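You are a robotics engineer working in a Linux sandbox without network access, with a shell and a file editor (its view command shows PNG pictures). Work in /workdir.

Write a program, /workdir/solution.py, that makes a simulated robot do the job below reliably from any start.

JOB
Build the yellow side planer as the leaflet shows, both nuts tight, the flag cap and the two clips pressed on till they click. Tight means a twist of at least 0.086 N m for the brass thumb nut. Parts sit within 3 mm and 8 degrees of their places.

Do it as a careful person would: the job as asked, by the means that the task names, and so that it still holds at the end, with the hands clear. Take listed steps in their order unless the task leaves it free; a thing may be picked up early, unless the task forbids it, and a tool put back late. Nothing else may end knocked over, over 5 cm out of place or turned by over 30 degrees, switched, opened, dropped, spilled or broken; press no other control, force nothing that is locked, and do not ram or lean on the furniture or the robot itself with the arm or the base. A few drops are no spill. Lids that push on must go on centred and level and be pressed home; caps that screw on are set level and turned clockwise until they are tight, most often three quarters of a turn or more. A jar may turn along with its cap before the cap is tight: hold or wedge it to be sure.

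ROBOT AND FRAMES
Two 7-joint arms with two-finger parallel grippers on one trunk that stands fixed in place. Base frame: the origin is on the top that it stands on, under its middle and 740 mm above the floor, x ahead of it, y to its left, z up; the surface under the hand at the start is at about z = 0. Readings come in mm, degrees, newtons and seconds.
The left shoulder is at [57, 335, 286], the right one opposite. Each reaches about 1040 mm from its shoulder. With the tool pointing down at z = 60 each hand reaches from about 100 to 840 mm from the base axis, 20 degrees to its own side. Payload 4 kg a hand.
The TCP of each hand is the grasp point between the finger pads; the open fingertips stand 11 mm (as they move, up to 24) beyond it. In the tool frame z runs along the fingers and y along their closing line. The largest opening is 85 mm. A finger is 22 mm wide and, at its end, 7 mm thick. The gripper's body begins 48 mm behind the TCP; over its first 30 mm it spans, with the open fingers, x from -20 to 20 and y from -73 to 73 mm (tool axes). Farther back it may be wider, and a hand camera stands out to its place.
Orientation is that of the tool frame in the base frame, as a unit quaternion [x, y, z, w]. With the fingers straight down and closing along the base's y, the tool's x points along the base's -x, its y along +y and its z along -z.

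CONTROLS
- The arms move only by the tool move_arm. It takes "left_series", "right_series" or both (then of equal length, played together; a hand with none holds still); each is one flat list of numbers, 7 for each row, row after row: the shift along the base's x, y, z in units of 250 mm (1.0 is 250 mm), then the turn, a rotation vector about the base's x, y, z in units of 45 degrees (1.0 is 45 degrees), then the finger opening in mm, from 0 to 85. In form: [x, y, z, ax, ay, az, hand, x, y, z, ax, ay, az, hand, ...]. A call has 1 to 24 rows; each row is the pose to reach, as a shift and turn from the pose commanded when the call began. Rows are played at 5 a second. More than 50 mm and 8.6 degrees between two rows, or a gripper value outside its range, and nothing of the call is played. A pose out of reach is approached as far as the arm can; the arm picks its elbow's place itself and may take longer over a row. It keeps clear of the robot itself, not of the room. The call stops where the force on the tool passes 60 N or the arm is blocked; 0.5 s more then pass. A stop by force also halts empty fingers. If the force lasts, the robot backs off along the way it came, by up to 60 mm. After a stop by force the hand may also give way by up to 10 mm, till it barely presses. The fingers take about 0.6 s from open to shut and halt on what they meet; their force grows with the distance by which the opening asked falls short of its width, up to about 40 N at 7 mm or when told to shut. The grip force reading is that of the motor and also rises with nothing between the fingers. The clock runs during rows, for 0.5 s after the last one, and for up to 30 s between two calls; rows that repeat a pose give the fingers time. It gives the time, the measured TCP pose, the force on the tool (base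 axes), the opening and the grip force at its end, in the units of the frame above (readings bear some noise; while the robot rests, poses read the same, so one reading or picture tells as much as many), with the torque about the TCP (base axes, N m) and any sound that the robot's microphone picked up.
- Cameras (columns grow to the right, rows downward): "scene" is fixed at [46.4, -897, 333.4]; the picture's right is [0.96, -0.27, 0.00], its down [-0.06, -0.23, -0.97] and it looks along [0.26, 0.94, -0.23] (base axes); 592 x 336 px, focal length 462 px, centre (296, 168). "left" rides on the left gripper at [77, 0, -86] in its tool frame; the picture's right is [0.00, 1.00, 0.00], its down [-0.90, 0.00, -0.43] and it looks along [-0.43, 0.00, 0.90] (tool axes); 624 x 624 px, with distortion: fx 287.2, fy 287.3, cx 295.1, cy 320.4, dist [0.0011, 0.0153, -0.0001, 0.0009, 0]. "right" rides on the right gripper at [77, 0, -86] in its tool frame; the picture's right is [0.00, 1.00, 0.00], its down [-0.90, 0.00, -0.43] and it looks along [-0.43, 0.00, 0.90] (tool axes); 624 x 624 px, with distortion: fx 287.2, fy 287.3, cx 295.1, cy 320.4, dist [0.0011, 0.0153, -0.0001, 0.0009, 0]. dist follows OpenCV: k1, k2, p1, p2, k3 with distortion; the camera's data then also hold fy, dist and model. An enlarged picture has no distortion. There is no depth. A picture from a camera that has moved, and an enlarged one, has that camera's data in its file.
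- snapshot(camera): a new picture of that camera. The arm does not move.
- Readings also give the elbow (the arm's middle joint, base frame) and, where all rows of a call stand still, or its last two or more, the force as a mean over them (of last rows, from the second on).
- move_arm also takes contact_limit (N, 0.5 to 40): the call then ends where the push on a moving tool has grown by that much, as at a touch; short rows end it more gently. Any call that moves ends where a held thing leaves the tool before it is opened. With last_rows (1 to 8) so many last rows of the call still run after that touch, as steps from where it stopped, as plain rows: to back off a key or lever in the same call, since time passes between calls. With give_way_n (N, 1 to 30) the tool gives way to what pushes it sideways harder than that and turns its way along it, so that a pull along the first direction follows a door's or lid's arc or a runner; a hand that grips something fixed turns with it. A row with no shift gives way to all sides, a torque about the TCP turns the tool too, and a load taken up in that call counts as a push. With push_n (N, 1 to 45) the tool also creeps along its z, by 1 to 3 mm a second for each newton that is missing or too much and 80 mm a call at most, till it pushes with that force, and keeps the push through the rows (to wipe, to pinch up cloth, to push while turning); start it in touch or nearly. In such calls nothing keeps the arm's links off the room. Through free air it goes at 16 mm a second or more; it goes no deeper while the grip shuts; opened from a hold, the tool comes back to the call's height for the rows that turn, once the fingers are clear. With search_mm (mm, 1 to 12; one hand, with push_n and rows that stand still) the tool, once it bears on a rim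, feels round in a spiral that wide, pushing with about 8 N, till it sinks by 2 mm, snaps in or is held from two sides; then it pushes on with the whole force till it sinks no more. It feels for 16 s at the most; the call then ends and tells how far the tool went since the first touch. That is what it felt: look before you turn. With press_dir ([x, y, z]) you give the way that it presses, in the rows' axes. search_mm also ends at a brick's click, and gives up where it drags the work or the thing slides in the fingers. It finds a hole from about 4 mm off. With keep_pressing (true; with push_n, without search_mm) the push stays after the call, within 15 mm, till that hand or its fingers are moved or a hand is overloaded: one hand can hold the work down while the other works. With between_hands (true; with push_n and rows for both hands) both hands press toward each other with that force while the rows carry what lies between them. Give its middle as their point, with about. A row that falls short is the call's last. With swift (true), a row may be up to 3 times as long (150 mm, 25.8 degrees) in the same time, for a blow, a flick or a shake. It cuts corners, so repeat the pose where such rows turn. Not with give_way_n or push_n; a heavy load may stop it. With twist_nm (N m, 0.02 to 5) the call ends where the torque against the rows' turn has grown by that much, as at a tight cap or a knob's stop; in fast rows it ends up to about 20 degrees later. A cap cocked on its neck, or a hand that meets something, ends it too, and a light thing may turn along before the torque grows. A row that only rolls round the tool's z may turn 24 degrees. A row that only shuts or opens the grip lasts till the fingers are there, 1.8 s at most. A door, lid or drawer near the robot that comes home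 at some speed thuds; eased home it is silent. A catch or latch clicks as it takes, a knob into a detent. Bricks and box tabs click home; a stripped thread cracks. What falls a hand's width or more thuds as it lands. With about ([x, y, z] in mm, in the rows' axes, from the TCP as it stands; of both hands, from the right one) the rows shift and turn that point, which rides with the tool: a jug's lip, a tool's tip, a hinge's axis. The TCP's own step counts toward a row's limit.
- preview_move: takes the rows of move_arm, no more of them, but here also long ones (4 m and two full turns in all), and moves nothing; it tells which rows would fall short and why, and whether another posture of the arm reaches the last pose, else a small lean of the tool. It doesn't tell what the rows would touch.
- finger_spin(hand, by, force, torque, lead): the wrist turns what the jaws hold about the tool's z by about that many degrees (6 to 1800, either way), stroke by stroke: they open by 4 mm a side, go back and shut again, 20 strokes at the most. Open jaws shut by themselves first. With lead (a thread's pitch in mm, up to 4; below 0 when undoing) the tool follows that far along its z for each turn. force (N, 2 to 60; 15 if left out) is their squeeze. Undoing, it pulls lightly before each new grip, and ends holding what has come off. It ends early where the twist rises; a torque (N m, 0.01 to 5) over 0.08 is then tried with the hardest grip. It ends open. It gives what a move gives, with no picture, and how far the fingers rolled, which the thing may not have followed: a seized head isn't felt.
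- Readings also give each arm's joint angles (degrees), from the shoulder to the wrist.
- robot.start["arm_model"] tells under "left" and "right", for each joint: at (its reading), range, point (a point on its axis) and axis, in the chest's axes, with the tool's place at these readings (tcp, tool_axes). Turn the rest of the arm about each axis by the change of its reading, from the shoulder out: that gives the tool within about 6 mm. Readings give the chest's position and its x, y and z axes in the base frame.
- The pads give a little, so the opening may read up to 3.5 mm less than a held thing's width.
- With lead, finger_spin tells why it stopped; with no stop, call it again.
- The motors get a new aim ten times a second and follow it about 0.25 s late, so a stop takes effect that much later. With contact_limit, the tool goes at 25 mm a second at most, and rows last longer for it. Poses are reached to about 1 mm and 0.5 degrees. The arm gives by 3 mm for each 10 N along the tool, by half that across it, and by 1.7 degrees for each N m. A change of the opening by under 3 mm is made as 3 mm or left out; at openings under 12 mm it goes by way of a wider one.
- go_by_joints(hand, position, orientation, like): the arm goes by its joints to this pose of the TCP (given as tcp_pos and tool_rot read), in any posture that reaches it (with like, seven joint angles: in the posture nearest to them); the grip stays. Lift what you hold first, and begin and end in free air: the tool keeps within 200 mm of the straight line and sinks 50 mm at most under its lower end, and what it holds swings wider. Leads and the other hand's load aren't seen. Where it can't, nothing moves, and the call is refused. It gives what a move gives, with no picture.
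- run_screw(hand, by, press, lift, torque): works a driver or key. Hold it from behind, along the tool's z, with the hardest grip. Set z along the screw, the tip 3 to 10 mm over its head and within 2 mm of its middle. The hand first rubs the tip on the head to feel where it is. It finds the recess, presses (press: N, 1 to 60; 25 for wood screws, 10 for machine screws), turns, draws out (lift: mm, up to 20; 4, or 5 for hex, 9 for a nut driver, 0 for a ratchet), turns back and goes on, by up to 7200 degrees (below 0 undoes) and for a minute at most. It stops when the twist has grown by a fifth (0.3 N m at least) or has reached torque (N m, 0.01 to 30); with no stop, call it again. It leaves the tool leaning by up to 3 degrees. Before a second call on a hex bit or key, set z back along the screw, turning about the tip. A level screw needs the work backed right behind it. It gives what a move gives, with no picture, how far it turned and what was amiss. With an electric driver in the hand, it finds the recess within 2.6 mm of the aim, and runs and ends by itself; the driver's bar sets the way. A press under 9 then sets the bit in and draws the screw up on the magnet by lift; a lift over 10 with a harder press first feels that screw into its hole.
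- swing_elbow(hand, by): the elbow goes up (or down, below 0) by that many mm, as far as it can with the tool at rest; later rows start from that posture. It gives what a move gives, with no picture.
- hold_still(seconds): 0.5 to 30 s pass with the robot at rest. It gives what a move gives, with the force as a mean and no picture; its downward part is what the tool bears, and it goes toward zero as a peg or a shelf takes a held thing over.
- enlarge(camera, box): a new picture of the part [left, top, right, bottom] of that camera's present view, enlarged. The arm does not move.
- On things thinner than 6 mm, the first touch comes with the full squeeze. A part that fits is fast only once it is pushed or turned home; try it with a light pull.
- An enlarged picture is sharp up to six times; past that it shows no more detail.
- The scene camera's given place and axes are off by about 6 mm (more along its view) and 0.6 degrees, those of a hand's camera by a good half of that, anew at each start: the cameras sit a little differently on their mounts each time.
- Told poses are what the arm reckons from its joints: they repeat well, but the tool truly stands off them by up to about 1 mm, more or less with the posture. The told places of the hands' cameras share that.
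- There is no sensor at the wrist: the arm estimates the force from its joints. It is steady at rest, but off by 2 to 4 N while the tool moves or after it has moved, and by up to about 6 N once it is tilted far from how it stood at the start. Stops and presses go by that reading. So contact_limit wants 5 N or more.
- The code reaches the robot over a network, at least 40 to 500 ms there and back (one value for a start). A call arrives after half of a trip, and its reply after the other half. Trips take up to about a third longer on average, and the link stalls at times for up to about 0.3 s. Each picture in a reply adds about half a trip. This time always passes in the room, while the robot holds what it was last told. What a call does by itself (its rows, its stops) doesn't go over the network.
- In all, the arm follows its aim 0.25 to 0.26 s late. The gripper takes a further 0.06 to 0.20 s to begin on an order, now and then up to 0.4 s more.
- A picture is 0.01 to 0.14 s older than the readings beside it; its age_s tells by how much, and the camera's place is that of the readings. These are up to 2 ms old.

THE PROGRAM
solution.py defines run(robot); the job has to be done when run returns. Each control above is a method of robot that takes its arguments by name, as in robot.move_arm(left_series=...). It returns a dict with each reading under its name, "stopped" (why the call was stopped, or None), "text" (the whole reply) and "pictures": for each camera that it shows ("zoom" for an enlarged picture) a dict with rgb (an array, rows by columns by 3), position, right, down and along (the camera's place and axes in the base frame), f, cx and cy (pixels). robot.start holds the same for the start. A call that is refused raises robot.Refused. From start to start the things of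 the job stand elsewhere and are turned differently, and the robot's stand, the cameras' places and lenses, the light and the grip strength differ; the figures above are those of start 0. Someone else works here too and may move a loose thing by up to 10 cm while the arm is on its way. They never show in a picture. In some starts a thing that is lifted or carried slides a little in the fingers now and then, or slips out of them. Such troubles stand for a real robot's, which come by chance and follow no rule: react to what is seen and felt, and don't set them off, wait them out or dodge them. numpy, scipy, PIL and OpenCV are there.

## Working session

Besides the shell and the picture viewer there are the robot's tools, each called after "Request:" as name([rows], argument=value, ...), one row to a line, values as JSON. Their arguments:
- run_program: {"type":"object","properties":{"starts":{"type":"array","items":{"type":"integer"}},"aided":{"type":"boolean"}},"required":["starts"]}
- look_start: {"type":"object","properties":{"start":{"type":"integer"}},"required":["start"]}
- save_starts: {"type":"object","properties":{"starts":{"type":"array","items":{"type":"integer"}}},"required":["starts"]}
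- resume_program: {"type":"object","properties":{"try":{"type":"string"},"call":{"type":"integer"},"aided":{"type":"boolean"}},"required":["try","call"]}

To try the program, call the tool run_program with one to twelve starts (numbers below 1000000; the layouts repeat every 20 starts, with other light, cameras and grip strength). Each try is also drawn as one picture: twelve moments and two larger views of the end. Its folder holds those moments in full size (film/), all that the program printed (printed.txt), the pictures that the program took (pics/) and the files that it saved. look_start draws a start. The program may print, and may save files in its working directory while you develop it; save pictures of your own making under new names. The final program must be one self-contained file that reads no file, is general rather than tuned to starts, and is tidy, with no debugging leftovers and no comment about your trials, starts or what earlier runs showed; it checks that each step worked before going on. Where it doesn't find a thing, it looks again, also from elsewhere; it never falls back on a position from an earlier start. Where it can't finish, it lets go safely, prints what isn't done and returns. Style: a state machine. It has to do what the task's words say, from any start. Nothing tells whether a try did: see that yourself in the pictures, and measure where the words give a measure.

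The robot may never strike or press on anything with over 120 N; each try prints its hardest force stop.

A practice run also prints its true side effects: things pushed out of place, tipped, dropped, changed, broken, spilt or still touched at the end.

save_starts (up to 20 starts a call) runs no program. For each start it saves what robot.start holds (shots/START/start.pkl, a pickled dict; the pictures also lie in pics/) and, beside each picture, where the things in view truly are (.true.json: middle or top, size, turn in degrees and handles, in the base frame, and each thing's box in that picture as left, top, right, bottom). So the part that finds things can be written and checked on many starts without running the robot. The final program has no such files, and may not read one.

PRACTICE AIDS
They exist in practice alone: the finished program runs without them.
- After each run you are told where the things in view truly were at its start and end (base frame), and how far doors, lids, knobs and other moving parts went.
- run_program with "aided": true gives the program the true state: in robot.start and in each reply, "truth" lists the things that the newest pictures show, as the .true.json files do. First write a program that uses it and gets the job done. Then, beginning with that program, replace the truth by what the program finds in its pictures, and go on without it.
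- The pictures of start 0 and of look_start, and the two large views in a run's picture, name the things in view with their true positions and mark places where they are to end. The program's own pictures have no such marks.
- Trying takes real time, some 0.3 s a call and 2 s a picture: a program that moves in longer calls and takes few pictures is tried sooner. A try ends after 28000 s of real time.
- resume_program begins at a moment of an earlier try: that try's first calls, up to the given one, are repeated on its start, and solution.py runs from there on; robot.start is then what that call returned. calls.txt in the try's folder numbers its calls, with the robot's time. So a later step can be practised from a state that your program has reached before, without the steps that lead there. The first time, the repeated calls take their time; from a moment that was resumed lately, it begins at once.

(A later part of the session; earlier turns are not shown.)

```bash
cd /workdir; cat src/g_plan.py; cat src/f_world.py
```

```text
# ---------------------------------------------------------------- planning a pick and its place

LOOK_HEIGHT = 110.0         # how far the arm has to be free to rise over a grip
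TRAVEL_HEIGHT = 215.0       # of an empty hand
LIFT = 25.0                 # how far a part is lifted before it is looked at
HOVER = 15.0                # how far above its first touch a part arrives
STROKE = 30.0               # how far the hand rolls to either side as it turns a nut
WALLS = (730.0, 570.0)      # x and y that the arms stay short of
BONE = 48.0                 # the arms' radius
MAST = np.r_[[(0, 0, 25, 58), (35, 0, 100, 45), (-35, 0, 100, 50)], np.linspace((-5, 0, 120, 32), (-190, 0, 760, 32), 17)]
OWN_COLUMN = np.array([(0, 0, z, 57) for z in range(0, 201, 25)] + [(0, 0, 245, 60), (0, 0, 285, 66)], float)
OTHER_COLUMN = np.r_[OWN_COLUMN[:-2], [(0, 0, 245, 72), (0, 0, 285, 82)]]


@dataclass(eq=False)
class Goal:
    """Where a part is to be set."""
    pose: np.ndarray
    step: Step = None           # None for a stopover
    cost: float = 0.0
    landing: np.ndarray = None  # where it comes to rest

    def __post_init__(self):
        self.landing = self.pose if self.landing is None else self.landing

    @property
    def engages(self):
        return self.step.kind.engages if self.step else 0.0

    @property
    def stroke(self):
        return STROKE if self.step and self.step.way == "screw" else 0.0

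    def suits(self, grip):
        """Whether a part in that grip can be set here, for all that the tool's lean tells."""
        place = self.pose @ grip.tool
        centred = not self.stroke or np.hypot(*grip.tool[:2, 3]) < 2
        return centred and lean(place) <= (self.step.kind.steepest if self.step else 55) and abs(place[2, 1]) < 0.05


@dataclass(eq=False)
class Plan:
    arm: Arm
    thing: Thing
    grip: Grip
    goal: Goal
    opening: float              # of the fingers as they come down
    joints: np.ndarray          # at the grip
    cost: float


def lean(tool):
    return float(np.degrees(np.arccos(np.clip(-tool[2, 2], -1, 1))))


def rights(rest, thing):
    """Whether the thing would be more upright in that rest."""
    return rest[2, 2] > thing.pose[2, 2] + 0.5


def looking_down(x, y, z, yaw=0.0):
    return shift(x, y, z) @ turn(EZ, yaw) @ UPSIDE_DOWN


def parked(arm):
    """Joint angles that keep an arm high and out of the other one's way."""
    return arm.chain.signs * (20 if arm.chain.shoulder[1] > 0 else -50, -8, 0, 75, 0, 100, 0)


class Planner:
    """Finds grips and ways. With slack it keeps smaller margins: a part never sits in the fingers quite as planned."""

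    def __init__(self, world, arms, slack=0):
        self.world = world
        self.arms = arms
        self.slack = slack
        self.columns = [(0, 0)] + [arm.chain.shoulder[:2] for arm in arms]
        self.balls = {}             # for each arm, the rest of the robot
        for arm, other in (arms, arms[::-1]):
            columns = [column + np.r_[a.chain.shoulder[:2], 0, 0] for a, column in ((arm, OWN_COLUMN), (other, OTHER_COLUMN))]
            bones = other.chain.bones(parked(other))
            hand = apply(other.chain.forward(parked(other))[0], [(0, 0, -110), (0, 0, -30)])
            self.balls[arm] = np.vstack([MAST, *columns, np.c_[bones, np.full(len(bones), BONE)], np.c_[hand, (105, 80)]])

    def leeway(self, arm, joints):
        """By how much the arm and its hand keep farther from the robot and the walls than they have to."""
        bones, balls = arm.chain.bones(joints), self.balls[arm]
        hand = apply(arm.chain.forward(joints)[0], hand_outline(50))
        near = np.r_[balls, np.c_[bones[:5], np.full(5, BONE)]]
        near = near[np.linalg.norm(near[:, :3] - hand.mean(axis=0), axis=1) < near[:, 3] + 180]
        return min((cdist(bones[3:], balls[:, :3]) - balls[:, 3]).min() - BONE - 10,
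                   (cdist(hand, near[:, :3]) - near[:, 3]).min(initial=50) - 8,
                   (WALLS - bones[:, :2]).min() - BONE, (WALLS - hand[:, :2]).min())

    def fits(self, arm, joints, pillars):
        """Whether the arm keeps clear of the robot and the room."""
        bones = arm.chain.bones(joints)[3:]
        needs = np.full(len(bones), BONE + 10 - 6 * self.slack)
        return self.leeway(arm, joints) > -3 * self.slack and spare_room(pillars, bones, needs) >= 0

    def postures(self, arm, tool, pillars):
        """The joints, the easiest first, with which the arm reaches a pose and fits there."""
        for _, rough in arm.chain.postures(tool):
            joints = arm.chain.follow(rough, tool, 4)
            if arm.chain.strain(joints) < np.inf and self.fits(arm, joints, pillars):
                yield joints

    def glide(self, arm, joints, poses, pillars):
        """The joints after rows through the poses, or None if the arm would not get through."""
        for k, goal in enumerate(poses):
            before, joints = joints, arm.chain.follow(joints, goal)
            if np.abs(joints - before).max() > 22 + 4 * self.slack or arm.chain.spare(joints).min() < 3.5 - 2 * self.slack:
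                return None
            if (len(poses) - 1 - k) % 2 == 0 and not self.fits(arm, joints, pillars):
                return None
        return joints

    def above(self, arm, joints, tool):
        """The pose and joints to which the arm can rise straight up, to the height at which it travels."""
        pillars = self.world.pillars()
        for higher in line(tool, raised(tool, TRAVEL_HEIGHT - tool[2, 3]), 20, 5) if tool[2, 3] < TRAVEL_HEIGHT - 5 else ():
            next_joints = self.glide(arm, joints, [higher], pillars)
            if next_joints is None:
                break
            tool, joints = higher, next_joints
        return tool, joints

    def passable(self, arm, joints, end):
        """Whether an arm with an empty hand can go straight from some joint angles to others."""
        pillars = self.world.pillars()
        return all(self.fits(arm, between, pillars) and hand_room(pillars, raised(arm.chain.forward(between)[0], -15), 60) >= 0
                   for between in np.linspace(joints, end, int(np.abs(end - joints).max() / 6) + 3)[1:-1])

    def route(self, arm, joints, start, goal, pillars, load):
        """A low way up from the start, across, and down to the goal: its poses and the last joints, or None."""
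        points = np.vstack([hand_probes(30)[0][::5], load])
        needs = np.full(len(points), 12.0)
        for height in max(start[2, 3], goal[2, 3]) + np.arange(0, 180, 20):
            first, last = (raised(T, height - T[2, 3]) for T in (start, goal))
            if min(spare_room(pillars, apply(T, points), needs) for T in (first, last)) < 0:
                continue
            up = line(start, first, 25, 5)
            lifted = self.glide(arm, joints, up, pillars)
            if lifted is None:
                return None
            ends = sorted(arm.chain.postures(last), key=lambda entry: entry[0] + np.linalg.norm(entry[1] - lifted) / 60)
            ways = [self.sweep(arm.chain, lifted, end, first, last) for _, end in ends[:2]] + [line(first, last, 25, 5)]
            too_low = False
            for across in ways:
                if any(spare_room(pillars, apply(T, points), needs) < 0 for T in across):
                    too_low = True
                    continue
                rest = across + line(last, goal, 25, 5)
                arrived = self.glide(arm, lifted, rest, pillars)
                if arrived is not None:
                    return up + rest, arrived
            if not too_low:
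                return None
        return None

    @staticmethod
    def sweep(chain, joints, end, first, last):
        """Level poses from first to last, near the way that the joints would take the tool."""
        count = int(np.abs(end - joints).max() / 3) + 1
        poses = [chain.forward(joints + (end - joints) * k / count)[0] for k in range(count + 1)]
        slips = step_between(poses[0], first), step_between(poses[-1], last)
        kept = [first]
        for k, T in enumerate(poses[1:], 1):
            T = nudged(T, slips[0] * (1 - k / count) + slips[1] * k / count)
            T[2, 3] = last[2, 3]
            if k == count or np.linalg.norm(step_between(kept[-1], T) / (25, 25, 25, 5, 5, 5)) > 0.55:
                kept += line(kept[-1], T, 30, 6)
        return kept[1:]

    def pick_cost(self, thing, grip):
        """What speaks against taking the thing so, and the opening to come down with."""
        tool = thing.pose @ grip.taking
        others = self.world.pillars(without=thing)
        shut = hand_room(others, tool, grip.width)
        best = (np.inf, 0.0)
        for gap in (6.0, 4.0, 9.0, 2.5, 12.0) if shut >= 0 else ():
            opening = grip.width + 2 * gap
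            spare = min(shut + 2, hand_room(others, tool, opening) + 1, hand_room(thing.pillars, tool, opening) + 1.5)
            if spare >= 2 - self.slack:
                best = min(best, (max(0.0, 4.5 - spare) * 0.3 + abs(gap - 6) * 0.05, opening))
            if best[0] < 0.2:
                break
        return best

    def place_cost(self, thing, grip, goal):
        """What speaks against setting the thing down so, and how far above the goal it has to be let go."""
        others = self.world.pillars(without=thing)
        for early in np.arange(0, (thing.kind.drops if goal.step else 5) + 0.5):
            tool = raised(goal.pose @ grip.tool, early)
            spare = min(hand_room(others, tool @ turn(EZ, roll), grip.width + gap)
                        for gap in (0, 8) for roll in np.arange(-goal.stroke, goal.stroke + 1, 15))
            if spare >= 0:
                return 0.2 * early + 0.1 * max(0.0, 2 - spare), early
        return (2.0, early) if spare >= -0.8 * self.slack else (np.inf, 0.0)

    def carriage(self, arm, joints, start, thing, grip, goal):
        """The poses that carry a held thing from the start to over its goal, or None if it could not be set there."""
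        place, pillars = goal.pose @ grip.tool, self.world.pillars(without=thing)
        hover = raised(place, goal.engages + HOVER)
        way = self.route(arm, joints, start, hover, pillars, apply(inv(grip.tool), thing.kind.shape.skin(6.0)))
        end = way and self.glide(arm, way[1], line(hover, place, 25, 5), pillars)
        return way[0] if end is not None and abs(end[6]) + goal.stroke < 168 + 4 * self.slack else None

    def pushing(self, arm, kind, seat):
        """An upright pose in which the shut fingers touch the top of a seated part, and the joints for it."""
        pillars, yaw = self.world.pillars(), yaw_of(arm.aim @ UPSIDE_DOWN)
        for by in (0, 30, -30, 60, -60, 90, -90, 135, -135, 180):
            tool = looking_down(*apply(seat, (0, 0, kind.shape.top + fingertip(0))), yaw + by)
            for joints in self.postures(arm, tool, pillars) if hand_room(pillars, tool, 0) >= 0 else ():
                if self.glide(arm, joints, line(tool, raised(tool, LOOK_HEIGHT), 25, 5), pillars) is not None:
                    return tool, joints
        raise Setback(f"the {arm.name} arm does not reach over the {kind.name}")

    def seats(self, step):
        return [Goal(self.world.seat(step) @ turn(EZ, 360 * k / step.kind.symmetry), step) for k in range(step.kind.symmetry)]

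    def free_spots(self, thing, count=3):
        """Places on the board with much room around them, for the thing to be set down and taken anew."""
        pillars = [p for p in self.world.pillars(without=thing) if p.high[2] > BOARD_TOP + 2]
        grid = apply(self.world.board, [(x, y, 3) for x in range(-75, 136, 15) for y in range(-315, 316, 15)])
        room = np.min([p.gap(grid) for p in pillars], axis=0)
        size = thing.kind.shape.size / 2
        bases = cdist(grid[:, :2], [arm.chain.shoulder[:2] for arm in self.arms]).min(axis=1)
        worth = np.minimum(room - size, 55) - np.abs(bases - 400) / 6
        spots = []
        for k in np.argsort(-worth):
            if len(spots) < count and room[k] > size + 8 and all(np.linalg.norm(grid[k] - s) > 80 for s in spots):
                spots.append(grid[k])
        return spots

    def stopovers(self, thing, rests):
        """Goals at which the thing lies on a free spot in one of those rests, or tips into one that is more upright than it is."""
        def laid(T):
            T = T @ shift(*-thing.kind.shape.middle)
            return raised(T, BOARD_TOP - thing.kind.shape.lowest(T))

        goals = []
        for (rank, spot), (order, rest) in itertools.product(enumerate(self.free_spots(thing)), enumerate(rests)):
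            tips = thing.kind.tips[:None if rest is UPRIGHT else 2] if rights(rest, thing) else (0,)
            for tip, yaw in itertools.product(tips, range(0, 360, 30)):
                T = shift(*spot) @ turn(EZ, yaw) @ rest
                goals.append(Goal(laid(T @ turn(EY, tip)), cost=0.3 * rank + 0.5 * order + tip / 40, landing=laid(T)))
        return goals

    def raking(self, thing, barred):
        """The plan to slide the thing over level ground to where it has more room, or None."""
        relief, level = Relief(self.world, without=thing), thing.kind.shape.lowest(thing.pose)
        higher = [p for p in self.world.pillars(without=thing) if p.high[2] > level + 2]

        def tightness(by):
            at = thing.middle[None] * (1, 1, 0) + by
            return np.linalg.norm(np.minimum(np.r_[[p.gap(at)[0] - 45 for p in higher], cdist(at[:, :2], self.columns)[0] - 170], 0))

        def snags(by):
            return np.sum(np.abs(relief.under(thing.skin + by, level) - level) > 2)

        def goals(way):
            return [Goal(shift(*way * far) @ thing.pose, cost=tightness(way * far) / 15) for far in (50, 90)
                    if tightness(way * far) < tightness(0) - 10 and not snags(way * far)
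                    and all(snags(way * by) <= snags(0) for by in range(5, far, 5))]

        def best(grips_for):
            plans = [Search(self, thing, goals(way), barred, grips_for(way)).run() for way in ring(0, 0, 0, 1, 24)]
            return min(filter(None, plans), key=lambda plan: plan.cost, default=None)

        return best(functools.partial(thing.kind.straddles, thing.pose)) or best(functools.partial(self.draws, thing))

    def draws(self, thing, way):
        """The grips that reach in low, against a level way, for a thing at the foot of a column, and stay farther from that than the thing."""
        def distance(points):
            return cdist(points[:, :2], self.columns).min()

        nearest, others = distance(thing.skin), self.world.pillars(without=thing)
        for grip in thing.kind.straddles(thing.pose, np.cross(EZ, way)) if nearest < 90 else ():
            tool = thing.pose @ grip.taking
            if lean(tool) > 42 and unit(tool[:3, 2] * (1, 1, 0)) @ way < -0.98 and hand_room(others, tool, grip.width + 8) >= 0:
                back = max(0.0, min(nearest + 1, 60) - distance(apply(tool, hand_outline(round(grip.width + 8)))))
< truncated lines 285-297 >
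...) < 68 and self.place_cost(thing, grip, goal)[0] < np.inf:
                yield goal

    def choose(self, things, step, barred):
        """The plan for one of some like things. One that has fallen on the hull goes first."""
        hull = self.world.hull.pillars[0]
        fallen = [thing for thing in things if hull.gap(thing.middle[None] * (1, 1, 0))[0] < 0]
        for group in (fallen, things):
            direct = [Search(self, thing, self.seats(step), barred).run() for thing in group] if len(group) > 1 else []
            plan = min(filter(None, direct), key=lambda plan: plan.cost, default=None)
            plan = plan or next(filter(None, (self.plan(thing, step, barred) for thing in group)), None)
            if plan:
                return plan
        return None

    def plan(self, thing, step, barred):
        """How to take the thing to its seat or else to a stopover: one from which it gets there, or one that brings it nearer to that."""
        kind, seats = thing.kind, self.seats(step)

        def righted(thing):
            return self.stopovers(thing, [rest for rest in kind.rests if rights(rest, thing)])

        def leads_to(goals_of, dearest=6.0):
            @functools.cache
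            def accepts(goal):
                moved = Thing(kind, goal.landing)
                with self.world.supposing(thing, moved):
                    return Search(self, moved, goals_of(moved), dearest=dearest).run() is not None
            return accepts

        def stopover(goals, accepts=None):
            plans = (Search(self, thing, goals, barred, kind.grips(thing.pose, cramped), accepts).run() for cramped in (False, True))
            return next(filter(None, plans), None)

        direct = Search(self, thing, seats, barred).run()
        if direct and direct.cost < 5:
            return direct
        onward = self.stopovers(thing, [rest for rest in kind.rests if kind.symmetry != ROUND or rest is UPRIGHT])
        if direct:      # an awkward one gives way to two much easier ones
            easier = leads_to(lambda _: seats, direct.cost - 3)
            return Search(self, thing, onward, barred, None, easier, direct.cost - 1.5).run() or direct
        alike = self.stopovers(thing, [rest for rest in kind.rests if abs(rest[2, 2] - thing.pose[2, 2]) <= 0.5])
        return (stopover(onward, leads_to(lambda _: seats)) or stopover(righted(thing))
                or righted(thing) and stopover(alike, leads_to(righted)) or stopover(alike))


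class Search:
    """Finds the cheapest way to take a thing and set it at one of some goals. The dear checks come last.

    `barred` lists arms with tool poses at which a pick has failed.
    """

    def __init__(self, planner, thing, goals, barred=(), grips=None, accepts=None, dearest=14.0):
        self.planner, self.thing, self.goals, self.barred = planner, thing, goals, barred
        self.grips, self.accepts, self.dearest = grips or thing.kind.grips(thing.pose), accepts, dearest
        self.pillars = planner.world.pillars(without=thing)
        self.queue, self.order = [], itertools.count()
        self.known, self.failures = {}, collections.Counter()

    def push(self, cost, stage, *arguments):
        if cost < self.dearest:
            heapq.heappush(self.queue, (cost, next(self.order), stage, arguments))

    def recall(self, what, tool, find):
        key = what, np.round(tool[:3] * (50, 50, 50, 2)).astype(int).tobytes()
            self.known[key] = find()

    def strain(self, arm, tool):
        return self.recall(arm, tool, lambda: min([entry[0] for entry in arm.chain.postures(tool)], default=np.inf))

    def run(self):
        for grip in self.grips if self.goals else ():
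            pick = self.thing.pose @ grip.taking
            if any(goal.suits(grip) for goal in self.goals[::1 if len(self.goals) < 30 else 12]):
                for arm in self.planner.arms:
                    self.push(grip.cost + (lean(pick) / 35) ** 2 + 4 * abs(pick[2, 1]), self.reach_pick, arm, grip, pick)
        while self.queue and self.failures.total() < 200:
            cost, _, stage, arguments = heapq.heappop(self.queue)
            plan = stage(cost, *arguments)
            if plan:
                return plan
        return None

    def reach_pick(self, cost, arm, grip, pick):
        if not any(arm is other and np.linalg.norm(step_between(pick, T)) < 12 for other, T in self.barred):
            far = max(0.0, np.linalg.norm(pick[:2, 3] - arm.chain.shoulder[:2]) - 480) / 200
            self.push(cost + self.strain(arm, pick) + far, self.clear_pick, arm, grip, pick)

    def clear_pick(self, cost, arm, grip, pick):
        extra, opening = self.recall("pick", pick, lambda: self.planner.pick_cost(self.thing, grip))
        self.push(cost + extra, self.stand_at_pick, arm, grip, pick, opening)

    def stand_at_pick(self, cost, arm, grip, pick, opening):
        up = line(pick, raised(pick, LOOK_HEIGHT), 25, 5)
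        ways = ((joints, self.planner.glide(arm, joints, up, self.pillars)) for joints in self.planner.postures(arm, pick, self.pillars))
        for rank, (joints, risen) in enumerate(itertools.islice((way for way in ways if way[1] is not None), 2)):
            tight = max(0.0, 20 - min(self.planner.leeway(arm, joints), self.planner.leeway(arm, risen))) / 8
            for goal in self.goals:
                if goal.suits(grip):
                    turned = np.linalg.norm(step_between(self.thing.pose, goal.pose)[3:])
                    extra = 0.5 * rank + tight + goal.cost + (lean(goal.pose @ grip.tool) / 50) ** 2 + turned / 400
                    self.push(cost + extra, self.clear_place, Plan(arm, self.thing, grip, goal, opening, joints, cost))

    def clear_place(self, cost, plan):
        place = plan.goal.pose @ plan.grip.tool
        if self.strain(plan.arm, place) < np.inf:
            extra = self.recall("place", place, lambda: self.planner.place_cost(self.thing, plan.grip, plan.goal)[0])
            self.push(cost + self.strain(plan.arm, place) + extra, self.confirm, plan)

    def confirm(self, cost, plan):
        arm, grip, goal = plan.arm, plan.grip, plan.goal
        marks = (arm, grip), (arm, goal, round(yaw_of(goal.pose @ grip.tool @ UPSIDE_DOWN) / 30))
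        if max(self.failures[mark] for mark in marks) >= 3 or self.accepts and not self.accepts(goal):
            return None
        pick = self.thing.pose @ grip.taking
        joints = arm.chain.follow(plan.joints, raised(pick, LIFT), 3)
        if self.planner.carriage(arm, joints, raised(pick, LIFT), self.thing, grip, goal) is None:
            self.failures.update(marks)
            return None
        plan.cost = cost
        return plan


# ---------------------------------------------------------------- what stands where

class Pillar(Solid):
    """A solid with all that lies under it: a hand that is clear of it can come straight down."""

    def __init__(self, corners, rounding=0.0):
        corners = np.asarray(corners, float)
        super().__init__(np.vstack([corners, corners * (1, 1, 0) - 60 * EZ]), rounding)
        self.low, self.high = self.corners.min(axis=0) - rounding, self.corners.max(axis=0) + rounding


class Thing:
    def __init__(self, kind, T):
        self.kind = kind
        self.pose = T
        self.pillars = [Pillar(apply(T, solid.corners), solid.rounding) for solid in kind.shape.solids]

    @property
    def middle(self):
        return apply(self.pose, self.kind.shape.middle)

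    @property
    def skin(self):
        return apply(self.pose, self.kind.shape.skin())


ROOMY = 4.0     # more spare room than this is not worth having


def spare_room(pillars, points, needs):
    """By how much the tightest of the points has more room than it needs."""
    reach = np.max(needs) + ROOMY
    low, high = points.min(axis=0) - reach, points.max(axis=0) + reach
    spare = min(ROOMY, float((points[:, 2] - needs).min()))
    for pillar in pillars:
        if (pillar.low < high).all() and (pillar.high > low).all():
            near = np.flatnonzero(points[:, 2] < pillar.high[2] + reach)
            near = near[((points[near] > pillar.low - reach) & (points[near] < pillar.high + reach)).all(axis=1)]
            if len(near):
                spare = min(spare, float((pillar.gap(points[near]) - needs[near]).min()))
    return spare


def hand_room(pillars, tool, opening):
    points, needs = hand_probes(round(opening))
    return spare_room(pillars, apply(tool, points), needs)


BOARD = Shape([box((-120, 180), (-380, 380), (-BOARD_TOP, 0))])         # in the hull's frame, as are the next two
BLOCKS = Shape([box((-58, -46), (-20, 20), (-1, 9)), box((46, 58), (-20, 20), (-1, 9)), box((-20, 20), (-139, -127), (-1, 9)),
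                box((-4, 4), (110, 118), (-1, 9)), box((55, 75), (-216, -186), (-1, 8)), box((21, 73), (-309, -301), (-1, 8))])
LEAFLET = Shape([Solid([(x, y, z - BOARD_TOP) for x, z in ((192, 0), (390, 272), (420, 272)) for y in (-270, 260)])])


def on_board(hull):
    return levelled(raised(hull, BOARD_TOP - hull[2, 3]))


class World:
    """The board, the hull in its jig, the parts that are on it, and the loose ones."""

    def __init__(self):
        self.board = self.hull = None
        self.bench = []
        self.clutter = []           # pillars for what is no part of the job
        self.loose = []
        self.seats = {}             # for each step that is done, its part's pose in the hull's frame
        self.built = {}

    def set_board(self, hull):
        """Lays out the board, the jig and the leaflet around the hull."""
        self.board = hull
        self.bench = [Pillar(apply(hull, solid.corners)) for solid in BOARD.solids + BLOCKS.solids + LEAFLET.solids]
        self.set_hull(hull)

    def in_jig(self, hull):
        gap = step_between(self.board, hull)
        return np.hypot(*gap[:2]) < 5 and abs(gap[5]) < 2.5

    def set_hull(self, T):
        """The board has moved along with a hull that is farther off than its jig allows."""
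        if not self.in_jig(T):
            self.set_board(T)
        self.hull = Thing(HULL, T)
        self.built = {step: Thing(step.kind, T @ seat) for step, seat in self.seats.items()}

    def build_in(self, step, T):
        self.seats[step] = inv(self.hull.pose) @ T
        self.built[step] = Thing(step.kind, T)

    def take_out(self, step):
        del self.seats[step], self.built[step]

    @property
    def todo(self):
        return [step for step in STEPS if step not in self.seats]

    def seat(self, step, near=None):
        """Where the step's part is to end; of the turns in which it looks the same, the one nearest to a pose."""
        seats = [self.hull.pose @ step.seat @ turn(EZ, 360 * k / step.kind.symmetry) for k in range(step.kind.symmetry)]
        return seats[0] if near is None else max(seats, key=lambda T: T[:3, 0] @ near[:3, 0])

    def is_on(self, step, thing):
        """Whether a loose thing has found the step's seat, fastened or not."""
        seat = self.seat(step, thing.pose)
        gap = step_between(seat, thing.pose)
        return bool(thing.kind is step.kind and np.hypot(*gap[:2]) < 3 and np.linalg.norm(gap[3:]) < 9
                    and -3 < thing.kind.height(thing.pose, seat) < step.leeway)

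    @contextlib.contextmanager
    def supposing(self, thing, moved):
        """The world as it would be with a loose thing moved."""
        loose = self.loose
        self.loose = [moved if t is thing else t for t in loose]
        try:
            yield
        finally:
            self.loose = loose

    def things(self, without=None):
        return [thing for thing in [self.hull, *self.built.values(), *self.loose] if thing not in (without, None)]

    def screens(self, without=None):
        """The things as they hide others, lowered a little so that they leave what stands on them in view."""
        board = [] if self.board is None else [(BOARD, self.board), (LEAFLET, self.board)]
        return [(shape, raised(T, -1.2)) for shape, T in board + [(t.kind.shape, t.pose) for t in self.things(without)]]

    def pillars(self, without=None):
        return self.bench + self.clutter + [p for thing in self.things(without) for p in thing.pillars]


class Relief:
    """The heights of all that a part can lie on, in cells of a millimetre, with some play at each edge."""

    CORNER = np.array([0, -700])
    SIZE = np.array([750, 1400])

    def __init__(self, world=None, without=None):
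        heights = np.full(self.SIZE[::-1], 0 if world else BOARD_TOP, np.float32)
        tops = []
        if world:
            bearers = world.bench[:-1] + [p for t in world.things(without) for p in t.pillars]
            tops = [(p.high[2], p.high[2], p.corners) for p in bearers]
            hollows = [flat(rectangle((-12, 38), ends), 0) for ends in POCKETS] + [ring(x, y, 0, 9) for x, y in SLUG_HOLES]
            rim, floor = world.hull.pillars[0].high[2] + 0.1, world.hull.pose[2, 3] + POCKET_FLOOR
            tops += [(rim, floor, apply(world.hull.pose, hollow)) for hollow in hollows]
        for _, height, corners in sorted(tops, key=lambda top: top[0]):
            outline = cv2.convexHull(np.round((corners[:, :2] - self.CORNER) * 8).astype(np.int32))
            cv2.fillConvexPoly(heights, outline, float(height), shift=3)
        play = cv2.getStructuringElement(cv2.MORPH_ELLIPSE, (5, 5))
        self.low, self.high = cv2.erode(heights, play), cv2.dilate(heights, play)

    def under(self, points, level):
        """The heights under the points; close to an edge, whichever is nearest to the level."""
        cells = np.clip(np.round(points[..., :2] - self.CORNER).astype(int), 0, self.SIZE - 1)
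        return np.clip(level, self.low[cells[..., 1], cells[..., 0]], self.high[cells[..., 1], cells[..., 0]])

    def levels(self, point, radius):
        """The heights that take up some room around a point."""
        around = np.vstack([ring(*point, radius * share) for share in (0.1, 0.4, 0.7, 1.0)])
        heights, counts = np.unique(np.round(self.under(around, 0.0)), return_counts=True)
        return heights[np.argsort(-counts)[:3]]

    def settle(self, kind, T, level):
        """The pose in which a part comes to rest if it sinks and tips, its weight staying over the same spot."""
        centre = apply(T, kind.balance)
        skin = apply(T, kind.shape.skin(max(2.5, kind.shape.size / 40))) - centre
        rot = np.eye(3)
        for step in (8, 8, 8, 8, 4, 4, 2, 1, 0.5):
            tries = np.array([rot] + [rotation(axis) @ rot for axis in ring(0, 0, 0, step, 8)])
            points = skin @ tries.transpose(0, 2, 1)
            heights = (self.under(points + centre, level) - points[..., 2]).max(axis=1)
            best = np.argmin(heights + 0.012 * step * (np.arange(9) > 0))
            rot = tries[best]
        return pose(rot, np.r_[centre[:2], heights[best]]) @ shift(*-centre) @ T
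```

```bash
cd /workdir; cat src/e_kinds.py; cat dev/dbg2.py | head -120
```

```text
# ---------------------------------------------------------------- how each kind of part lies, is held and goes on

UPRIGHT, ON_SIDE, UPSIDE_DOWN = np.eye(4), turn(EY, 90), turn(EY, 180)
ROUND = 24
ALL_ROUND, ACROSS_X, ACROSS_Y = range(0, 360, 360 // ROUND), (90, 270), (0, 180)
TILTS = [base + tilt for base in (0, 90, 180, 270) for tilt in (-30, -20, -10, 0, 10, 20, 30, 37, 45, 53)]
ASIDES = (0, -5, 5)


@dataclass(eq=False)
class Pinch:
    """A place at which to hold a part. With no yaw and no tilt the tool points down its z and closes along its y."""
    place: np.ndarray
    yaws: tuple
    width: float
    insets: tuple           # how far behind the fingertips the place may lie, the best first
    tilts: tuple = tuple(TILTS)
    asides: tuple = (0,)    # how far off the pads' middle line it may lie
    cost: float = 0.0


@dataclass(eq=False)
class Grip:
    tool: np.ndarray        # the tool's pose in the part's frame, once the part is held
    taking: np.ndarray      # and while the fingers shut: they turn the part by the difference
    width: float
    cost: float = 0.0
    sound: bool = True      # whether it is square, and in the middle of the pads
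    rakes: bool = False     # whether the fingers only slide the part along
    draws: bool = False     # whether for that they come down short of it, at `taking`, and reach in to pinch it


@dataclass(eq=False)
class Kind:
    name: str
    shape: Shape
    colour: str
    pinches: list
    rests: list                     # the turns in which it lies on a top, the usual one first
    symmetry: int = 1               # in how many turns about its z it looks the same
    reversible: bool = False        # whether it looks the same upside down
    bored: bool = False             # whether a dark hole in its underside tells its ends apart
    gentle: bool = False            # whether more than a touch would swing it in the fingers
    engages: float = 10.0           # how far above its seat it meets what guides it
    drops: float = 0.0              # from how far above its seat it may be let go
    overshoot: float = 2.5          # how far past its seat it is aimed, to be sure of a touch
    squeeze: float = 18.0           # by how much the opening asked falls short of its width
    steepest: float = 62.0          # how far the tool may lean as it is set in place
    tips: tuple = (0,)              # how far off upright it may be let go, to tip onto its foot
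    painted: Shape = None           # the part of it that has its colour
    balance: np.ndarray = None      # its centre of weight

    def __post_init__(self):
        self.painted = self.painted or self.shape
        self.balance = self.shape.skin().mean(axis=0) if self.balance is None else self.balance

    @property
    def soft(self):
        return self.squeeze < 10

    @property
    def plain(self):
        """Its colour, if it has that all over."""
        return self.colour if self.painted is self.shape else None

    def askew(self, T):
        return min(angle_between(T[2, :3], rest[2, :3]) for rest in self.rests) > 4

    def usual(self, T):
        """Of the poses in which the part looks as it does in that one, one that is close to a rest."""
        if self.symmetry == ROUND and abs(T[2, 2]) < 0.9:
            return T @ turn(EZ, np.degrees(np.arctan2(-T[2, 1], -T[2, 0])))
        alike = [T @ turn(EZ, 360 * k / self.symmetry) for k in range(self.symmetry)]
        alike += [T @ shift(*2 * self.shape.middle) @ UPSIDE_DOWN] if self.reversible else []
        return max(alike, key=lambda A: min(0.9, max(A[2, :3] @ rest[2, :3] for rest in self.rests)))

    def height(self, T, seat):
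        """How far the part at that pose is above its seat; a raised corner of its body counts, too."""
        corners = self.shape.solids[0].corners
        return max(T[2, 3] - seat[2, 3], (apply(T, corners) - apply(seat, corners))[:, 2].max() - 1)

    def grips(self, T, cramped=False):
        """The grips from above for the part at that pose; for a cramped place also skew ones, and at the pads' edges."""
        skews = [(0, 0, 0), (18, 0, 0), (-18, 0, 0), (0, 0, 20), (0, 0, -20)] if cramped else [(0, 0, 0)]
        for pinch in self.pinches:
            rolling = pinch.yaws is ALL_ROUND and abs(T[2, 2]) < 0.9        # a shallow grip would let it roll out
            for yaw, tilt, skew in itertools.product(pinch.yaws, pinch.tilts, skews):
                if skew[2] and pinch.yaws is ALL_ROUND and not rolling:
                    continue
                square = pinch.place @ turn(EZ, yaw) @ turn(EY, 180 + tilt)
                skewed = square @ pose(rotation(skew))
                up = T[2, :3] @ skewed[:3, :3]
                if up[0] < -0.45 or abs(up[1]) > 0.45 or up[2] > -0.57:
                    continue
                for inset, aside in itertools.product(pinch.insets, ASIDES + (-8, 8) if cramped else pinch.asides):
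                    back = shift(aside, 0, inset - fingertip(pinch.width - 2))
                    cost = pinch.cost + (abs(inset - pinch.insets[0]) + abs(aside)) / 8 + any(skew) + (rolling and inset < 3)
                    yield Grip(square @ back, skewed @ back, pinch.width, cost, not cramped)

    def straddles(self, T, way):
        """The poses in which the fingers stand before and behind the part at that pose, to rake it along a level way."""
        centre, ground = apply(T, self.balance), self.shape.lowest(T)
        for across in (side * rotation(EZ * yaw) @ way for side in (1, -1) for yaw in range(-30, 31, 15)):
            spread = (apply(T, self.shape.skin()) - centre) @ across
            middle, width = centre + across * (spread.min() + spread.max()) / 2, np.ptp(spread)
            if width > 65:
                continue
            outline = pad(width + 8, 1).corners * (1, 0, 1)
            for tilt, above in itertools.product(range(-20, 55, 10), (3, 6.5)):
                tool = pose(np.c_[np.cross(across, EZ), across, EZ], np.r_[middle[:2], ground + above]) @ turn(EY, 180 + tilt)
                grip = inv(T) @ tool @ shift(*-outline[np.argmin(outline @ tool[2, :3])])
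                yield Grip(grip, grip, width, 8 * (1 - abs(across @ way)) + above / 8, rakes=True)


def foam_kind(name, length):
    places, tilts = (0, -10, 10) if length < 60 else (0,), TILTS[1:8]
    pinches = [Pinch(shift(0, y, 14), ACROSS_X, 49, (3, 6, 9), tilts, cost=abs(y) / 25) for y in places]
    if length < 60:
        pinches += [Pinch(shift(x, 0, 14), ACROSS_Y, 49, (3, 6, 9), tilts, cost=abs(x) / 25) for x in places]
    else:
        pinches += [Pinch(shift(0, y, 14), ACROSS_X, 49, (6, 9), tilts, cost=2.5) for y in (-25, 25)]
    return Kind(name, foam_shape(length), "white", pinches, [UPRIGHT], 4 if length < 60 else 2, reversible=True,
                gentle=True, drops=6, overshoot=0, squeeze=9, painted=Shape([box((-24, 24), (0.5 - length / 2, length / 2 - 0.5), (17, 18))]))


def bracket_kind(name, post, height):
    place = shift(0, post, min(height - 8, 30))
    return Kind(name, bracket_shape(post, height), "black",
                [Pinch(place, ACROSS_X, 12, (7, 4)), Pinch(place, ACROSS_Y, 12, (7, 4), cost=1.0)],
                [UPRIGHT, ON_SIDE, turn(EY, -90), turn(EX, -90)], engages=16, drops=2, steepest=35)


def endwise(length, insets):
    return Pinch(shift(z=length / 2) @ turn(EX, 90), ACROSS_Y, length, insets, cost=2.0)


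def clip_kind(colour):
    pinches = [Pinch(shift(z=16), ACROSS_Y, 15, (4, 2, 7)), Pinch(shift(z=26), ACROSS_X, 14, (4, 2, 7), cost=0.7),
               Pinch(shift(z=21), ACROSS_Y, 14.6, (4, 2), cost=1.0), Pinch(shift(z=7), ACROSS_Y, 16, (4, 2), cost=1.5),
               Pinch(shift(z=6), ACROSS_X, 16, (4, 2), cost=2.0), Pinch(shift(z=28), ACROSS_X, 14, (12,), (0,)), endwise(42, (4, 2))]
    return Kind(f"{colour} clip", clip_shape(), colour, pinches, [ON_SIDE, UPRIGHT, turn(EX, 90)], 2, engages=9.5)


SLUG = Kind("slug", slug_shape(), "grey",
            [Pinch(shift(z=14), ALL_ROUND, 15, (3, 6), asides=ASIDES), Pinch(shift(z=9), ALL_ROUND, 15, (5, 3), cost=0.5),
             endwise(18, (4, 2))], [UPRIGHT, ON_SIDE], ROUND, reversible=True, gentle=True, drops=6, tips=(0, 16))
LONG_FOAM, SHORT_FOAM = foam_kind("long foam float", 114), foam_kind("short foam float", 49)
COVER = Kind("cover", cover_shape(), "yellow", [Pinch(shift(-30, -8, 21), ACROSS_X, 10, (6,), (0, 15))], [UPRIGHT],
             engages=29, drops=18, steepest=20)
TOW_ARM, TAIL_BRACKET = bracket_kind("tow arm", 38, 49.5), bracket_kind("tail bracket", 36, 21.2)
NUT = Kind("thumb nut", nut_shape(), "brass", [Pinch(shift(z=7), ALL_ROUND, 17.5, (4.5, 2.5), asides=ASIDES), endwise(12.5, (5, 3))],
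           [UPRIGHT, UPSIDE_DOWN, ON_SIDE], ROUND, bored=True, steepest=3, tips=(0, 16, 32))
FLAG = Kind("flag", flag_shape(), "orange", [Pinch(shift(z=5), ACROSS_Y, 16, (3.5, 2), range(-15, 31, 15))], [UPRIGHT],
            engages=18, drops=3, steepest=20, painted=Shape(flag_shape().solids[2:]), balance=np.array([20, -1, 3]))
CAP = Kind("flag cap", cap_shape(), "black", [Pinch(shift(z=5.5), ALL_ROUND, 13.5, (4, 2), asides=ASIDES), endwise(12, (4, 2))],
           [UPRIGHT, UPSIDE_DOWN, ON_SIDE], ROUND, bored=True, steepest=20, tips=(0, 16, 32))
RED_CLIP, BLUE_CLIP = clip_kind("red"), clip_kind("blue")
HULL = Kind("hull", hull_shape(), "yellow", [], [UPRIGHT])
PARTS = [COVER, LONG_FOAM, SHORT_FOAM, FLAG, RED_CLIP, BLUE_CLIP, NUT, TOW_ARM, TAIL_BRACKET, SLUG, CAP]

DECK = 26.6                         # the cover's top, in the hull's frame
POCKET_FLOOR = HALF_THICKNESS - POCKET_DEPTH
IN_JIG = {HULL: footed(HULL.shape, 0), COVER: footed(COVER.shape, HALF_THICKNESS - DECK)}


@dataclass(eq=False)
class Step:
    kind: Kind
    seat: np.ndarray        # in the hull's frame
    way: str = "set"        # "set", "screw" or "press"

    @property
    def leeway(self):
        """A part that gets this close above its seat has found it."""
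        return {"set": 2.8, "screw": 7.6, "press": 5.0}[self.way]


STEPS = [Step(SLUG, shift(x, y, POCKET_FLOOR + 1)) for x, y in SLUG_HOLES] + [
    Step(LONG_FOAM, shift(13, np.mean(POCKETS[0]), POCKET_FLOOR)),
    Step(SHORT_FOAM, shift(13, np.mean(POCKETS[1]), POCKET_FLOOR)),
    Step(COVER, shift(z=DECK - HALF_THICKNESS)),
    Step(TOW_ARM, shift(*STUDS[0], DECK)),
    Step(TAIL_BRACKET, shift(*STUDS[1], DECK)),
    Step(NUT, shift(*STUDS[0], DECK + 6), "screw"),
    Step(NUT, shift(*STUDS[1], DECK + 6), "screw"),
    Step(FLAG, shift(*PIVOT, DECK)),
    Step(CAP, shift(*PIVOT, DECK + 9.3), "press"),
    Step(RED_CLIP, shift(STUDS[0][0], STUDS[0][1] + 38, DECK + 49.5), "press"),
    Step(BLUE_CLIP, shift(STUDS[1][0], STUDS[1][1] + 36, DECK + 21.2), "press")]

# ======== dev only: tracing of the job
def _wrap(cls, name, fn):
    orig = getattr(cls, name)
    def w(self, *a, **k):
        t0 = time.process_time(); r = orig(self, *a, **k); fn(self, r, time.process_time() - t0, *a, **k); return r
    setattr(cls, name, w)
_views = []
_look3 = Arm.look
def _look4(self, *a, **k):
    v = _look3(self, *a, **k); _views[:] = [v]; return v
Arm.look = _look4
def _td(t): return f"{t.kind.name[:10]}{t.middle} up{t.pose[2,:3]}"
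def _sd(s): return f"{_td(s.thing)} s{s.support:.2f} f{s.fill:.2f} v{s.seen:.2f} w{s.worth:.2f}{'' if s.sure else ' UNSURE'}"
def _ov(items, name):
    try: overlay(_views[0], items, name)
    except Exception as e: print('overlay', e)
def _identify(self, r, dt, arm, outline, *a, **k):
    print(f"   id#{DBG['n']} {_sd(r)} {dt:.1f}s"); _ov([(r.thing.kind.shape, r.thing.pose)], 'id')
_wrap(Eyes, 'identify', _identify)
_recs = []
_wrap(Patch, 'recognise', lambda self, r, *a, **k: _recs.append(r))
def _pair(self, r, dt, guesses): print(f"   single {_sd(_recs[-1])} -> pair {dt:.1f}s"); _recs.append(r)
_wrap(Pair, 'recognise', _pair)
def _confirm(self, r, dt, arm, thing):
    r = _recs[-1]
    print(f"   confirm#{DBG['n']} {_sd(r)} d{step_between(thing.pose, r.thing.pose)}"); _ov([(r.thing.kind.shape, r.thing.pose)], 'pre')
_wrap(Eyes, 'confirm', _confirm)
def _inhand(self, r, dt, arm, kind, held):
    print(f"   inhand#{DBG['n']} d{step_between(held, r.pose)} s{r.support:.2f} n{r.count} w{arm.width} {dt:.1f}s"); _ov([(_fits[-1][0], _views[0].tool @ r.pose)], 'hand')
_wrap(Eyes, 'in_hand', _inhand)
_fit = fit_shape; _fits = []
def fit_shape(shape, expected, view, *a, **k):
    r = _fit(shape, expected, view, *a, **k); _fits.append((shape, expected, r)); del _fits[:-40]; return r
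def _base(self, r, dt, *a, **k):
    L = [x for x in _fits if x[0] in IN_JIG.values()]; sh, e, f0 = L[0]; f = max((x[2] for x in L), key=lambda f: f.support + .02 * (f is f0)); _fits.clear()
    print(f"   base#{DBG['n']} d{step_between(e, f.pose)} s{f.support:.2f}/{f0.support:.2f} n{f.count}"); _ov([(sh, f.pose)], 'base')
_wrap(Eyes, 'locate', _base)
def _atseat(self, r, dt, arm, kind, seat, *a, **k):
    ok = is_home(r, seat); f0 = next(x[2] for x in _fits[::-1] if x[1] is seat); r = next((x[2] for x in _fits if r and x[2].pose is r.pose), f0)
    print(f"   seat#{DBG['n']} {'' if ok else 'BAD '}{kind.name[:10]} d{step_between(seat, r.pose)} s{r.support:.2f}/{f0.support:.2f} n{r.count}"); _ov([(kind.shape, r.pose)], 'seat')
_wrap(Eyes, 'near_seat', _atseat)
_wrap(Eyes, 'calibrate', lambda self, r, dt, arm: print('   cal', arm.name, step_between(arm.NOMINAL_MOUNT, arm.mount), r[:3, 3], f'yaw {yaw_of(r):.2f} s{_fits[-2][2].support:.2f} {_fits[-1][2].support:.2f}'))
_wrap(Eyes, 'survey', lambda self, r, dt: print('   surveyed; missing', {k.name: n for k, n in self.unfound().items()}, 'clutter', len(self.world.clutter)))
def _chosen(self, p, dt, things, step, barred):
    if not p: print('== NO PLAN', step.kind.name, f'{dt:.0f}s'); return
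    print(f"== {_td(p.thing)} {p.arm.name[0]} c{p.cost:.1f} lean {lean(p.thing.pose @ p.grip.taking):.0f}/{lean(p.goal.pose @ p.grip.tool):.0f} w{p.grip.width:.0f}/{p.opening:.0f} g{p.grip.cost:.1f}",
          '' if p.goal.step else f'VIA {p.goal.pose[:3,3]} up{p.goal.pose[2,:3]}', 'skew' if np.abs(p.grip.tool - p.grip.taking).max() > .01 else '', f'{dt:.0f}s')
_wrap(Planner, 'choose', _chosen)
_wrap(Planner, 'raking', lambda self, p, dt, things, barred: print('== RAKE', p and f"{p.arm.name} c{p.cost:.1f} lean {lean(p.thing.pose @ p.grip.tool):.0f} by {p.goal.pose[:2,3]-p.thing.pose[:2,3]}", f'{dt:.0f}s'))
_wrap(Job, 'lower', lambda self, r, dt, goal, early: print(f"   lower#{DBG['n']} {'ok' if r else 'MISS'} h{self.plan.thing.kind.height(self.plan.arm.tool @ self.held, self.seat):.1f} e{early:.0f}"))
_wrap(Arm, 'feel', lambda self, r, dt, goal, *a, **k: print(f"   feel#{DBG['n']} {'hit' if r else 'free'} d{step_between(goal, self.tool)} F{self.reading('ft_force')}"))
_KS = PARTS + [HULL]
def _save(job, state):
    w, p = job.world, job.plan
    th = lambda t: (_KS.index(t.kind), t.pose)
    d = dict(state=state, arms=[(a.mount, a.wood, a.offset, a.aim, a.opening) for a in job.arms], board=w.board, hull=w.hull and w.hull.pose,
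             seats={STEPS.index(s): T for s, T in w.seats.items()}, loose=[th(t) for t in w.loose], clutter=[p_.corners for p_ in w.clutter],
             held=job.held, seat=job.seat, calibrated=job.calibrated, n=DBG['n'], inspected=[(s and STEPS.index(s), n) for s, n in job.inspections.items()],
             plan=p and (job.arms.index(p.arm), th(p.thing), w.loose.index(p.thing) if p.thing in w.loose else None, (p.grip.tool, p.grip.taking, p.grip.width), (p.goal.pose, p.goal.step and STEPS.index(p.goal.step), p.goal.landing), p.opening, p.joints))
    pickle.dump(d, open(f"s{DBG['n']:04d}_{state}.pk", 'wb'))
def _load(job, d):
    w = job.world; th = lambda e: Thing(_KS[e[0]], e[1])
    for a, e in zip(job.arms, d['arms']): a.mount, a.wood, a.offset, a.aim, a.opening = e
    w.seats = {STEPS[k]: T for k, T in d['seats'].items()}; w.set_board(d['board']); w.set_hull(d['hull'])
    w.loose = [th(e) for e in d['loose']]; w.clutter = [Pillar(c) for c in d['clutter']]
    job.held, job.seat, job.calibrated = d['held'], d['seat'], d['calibrated']; DBG['n'] = d['n']; job.inspections.update({s if s is None else STEPS[s]: n for s, n in d['inspected']})
    if d['plan']:
        a, t, k, g, go, o, j = d['plan']
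        job.plan = Plan(job.arms[a], th(t) if k is None else w.loose[k], Grip(*g), Goal(go[0], None if go[1] is None else STEPS[go[1]], 0, go[2] if len(go) > 2 else None), o, j, 0)
    return State[d['state']]
def _stated(name):
    orig = getattr(Job, name.lower())
    def w(self):
        _save(self, name); print(f"[{name} #{DBG['n']} t{self.link.readings['time']:.0f}]")
        try: return orig(self)
        except MISREADINGS: print(traceback.format_exc()); raise
    setattr(Job, name.lower(), w)
for _s in State:
    if _s is not State.END: _stated(_s.name)
RESUME = None; PATIENCE = 10
def run(robot):
    import builtins, sys, io
    log = open('log.txt', 'w'); real = sys.stdout; sys.stdout = log
    t0 = time.time()
    try:
        if RESUME:
            s0 = pickle.load(open(RESUME.rsplit('/', 1)[0] + '/start0.pk', 'rb'))
            robot.start.update(s0)
            job = Job(robot); job.run(_load(job, pickle.load(open(RESUME, 'rb'))))
        else:
            pickle.dump({k: robot.start[k] for k in ('arm_model', 'pictures', 'chest position')}, open('start0.pk', 'wb'))
            Job(robot).run()
    except Exception:
        traceback.print_exc(file=log)
    finally:
        sys.stdout = real; log.close()
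    import re
    L = open('log.txt').read().split('\n')
    for l in L:
        if re.match(r'[A-Z_]+: |Not done|The planer|\w*Error|== NO|== RAKE', l): print(l[:160])
    print(f"calls {DBG['n']} pics {DBG['pic']} real {time.time() - t0:.0f}s cpu {time.process_time():.0f}s")
```

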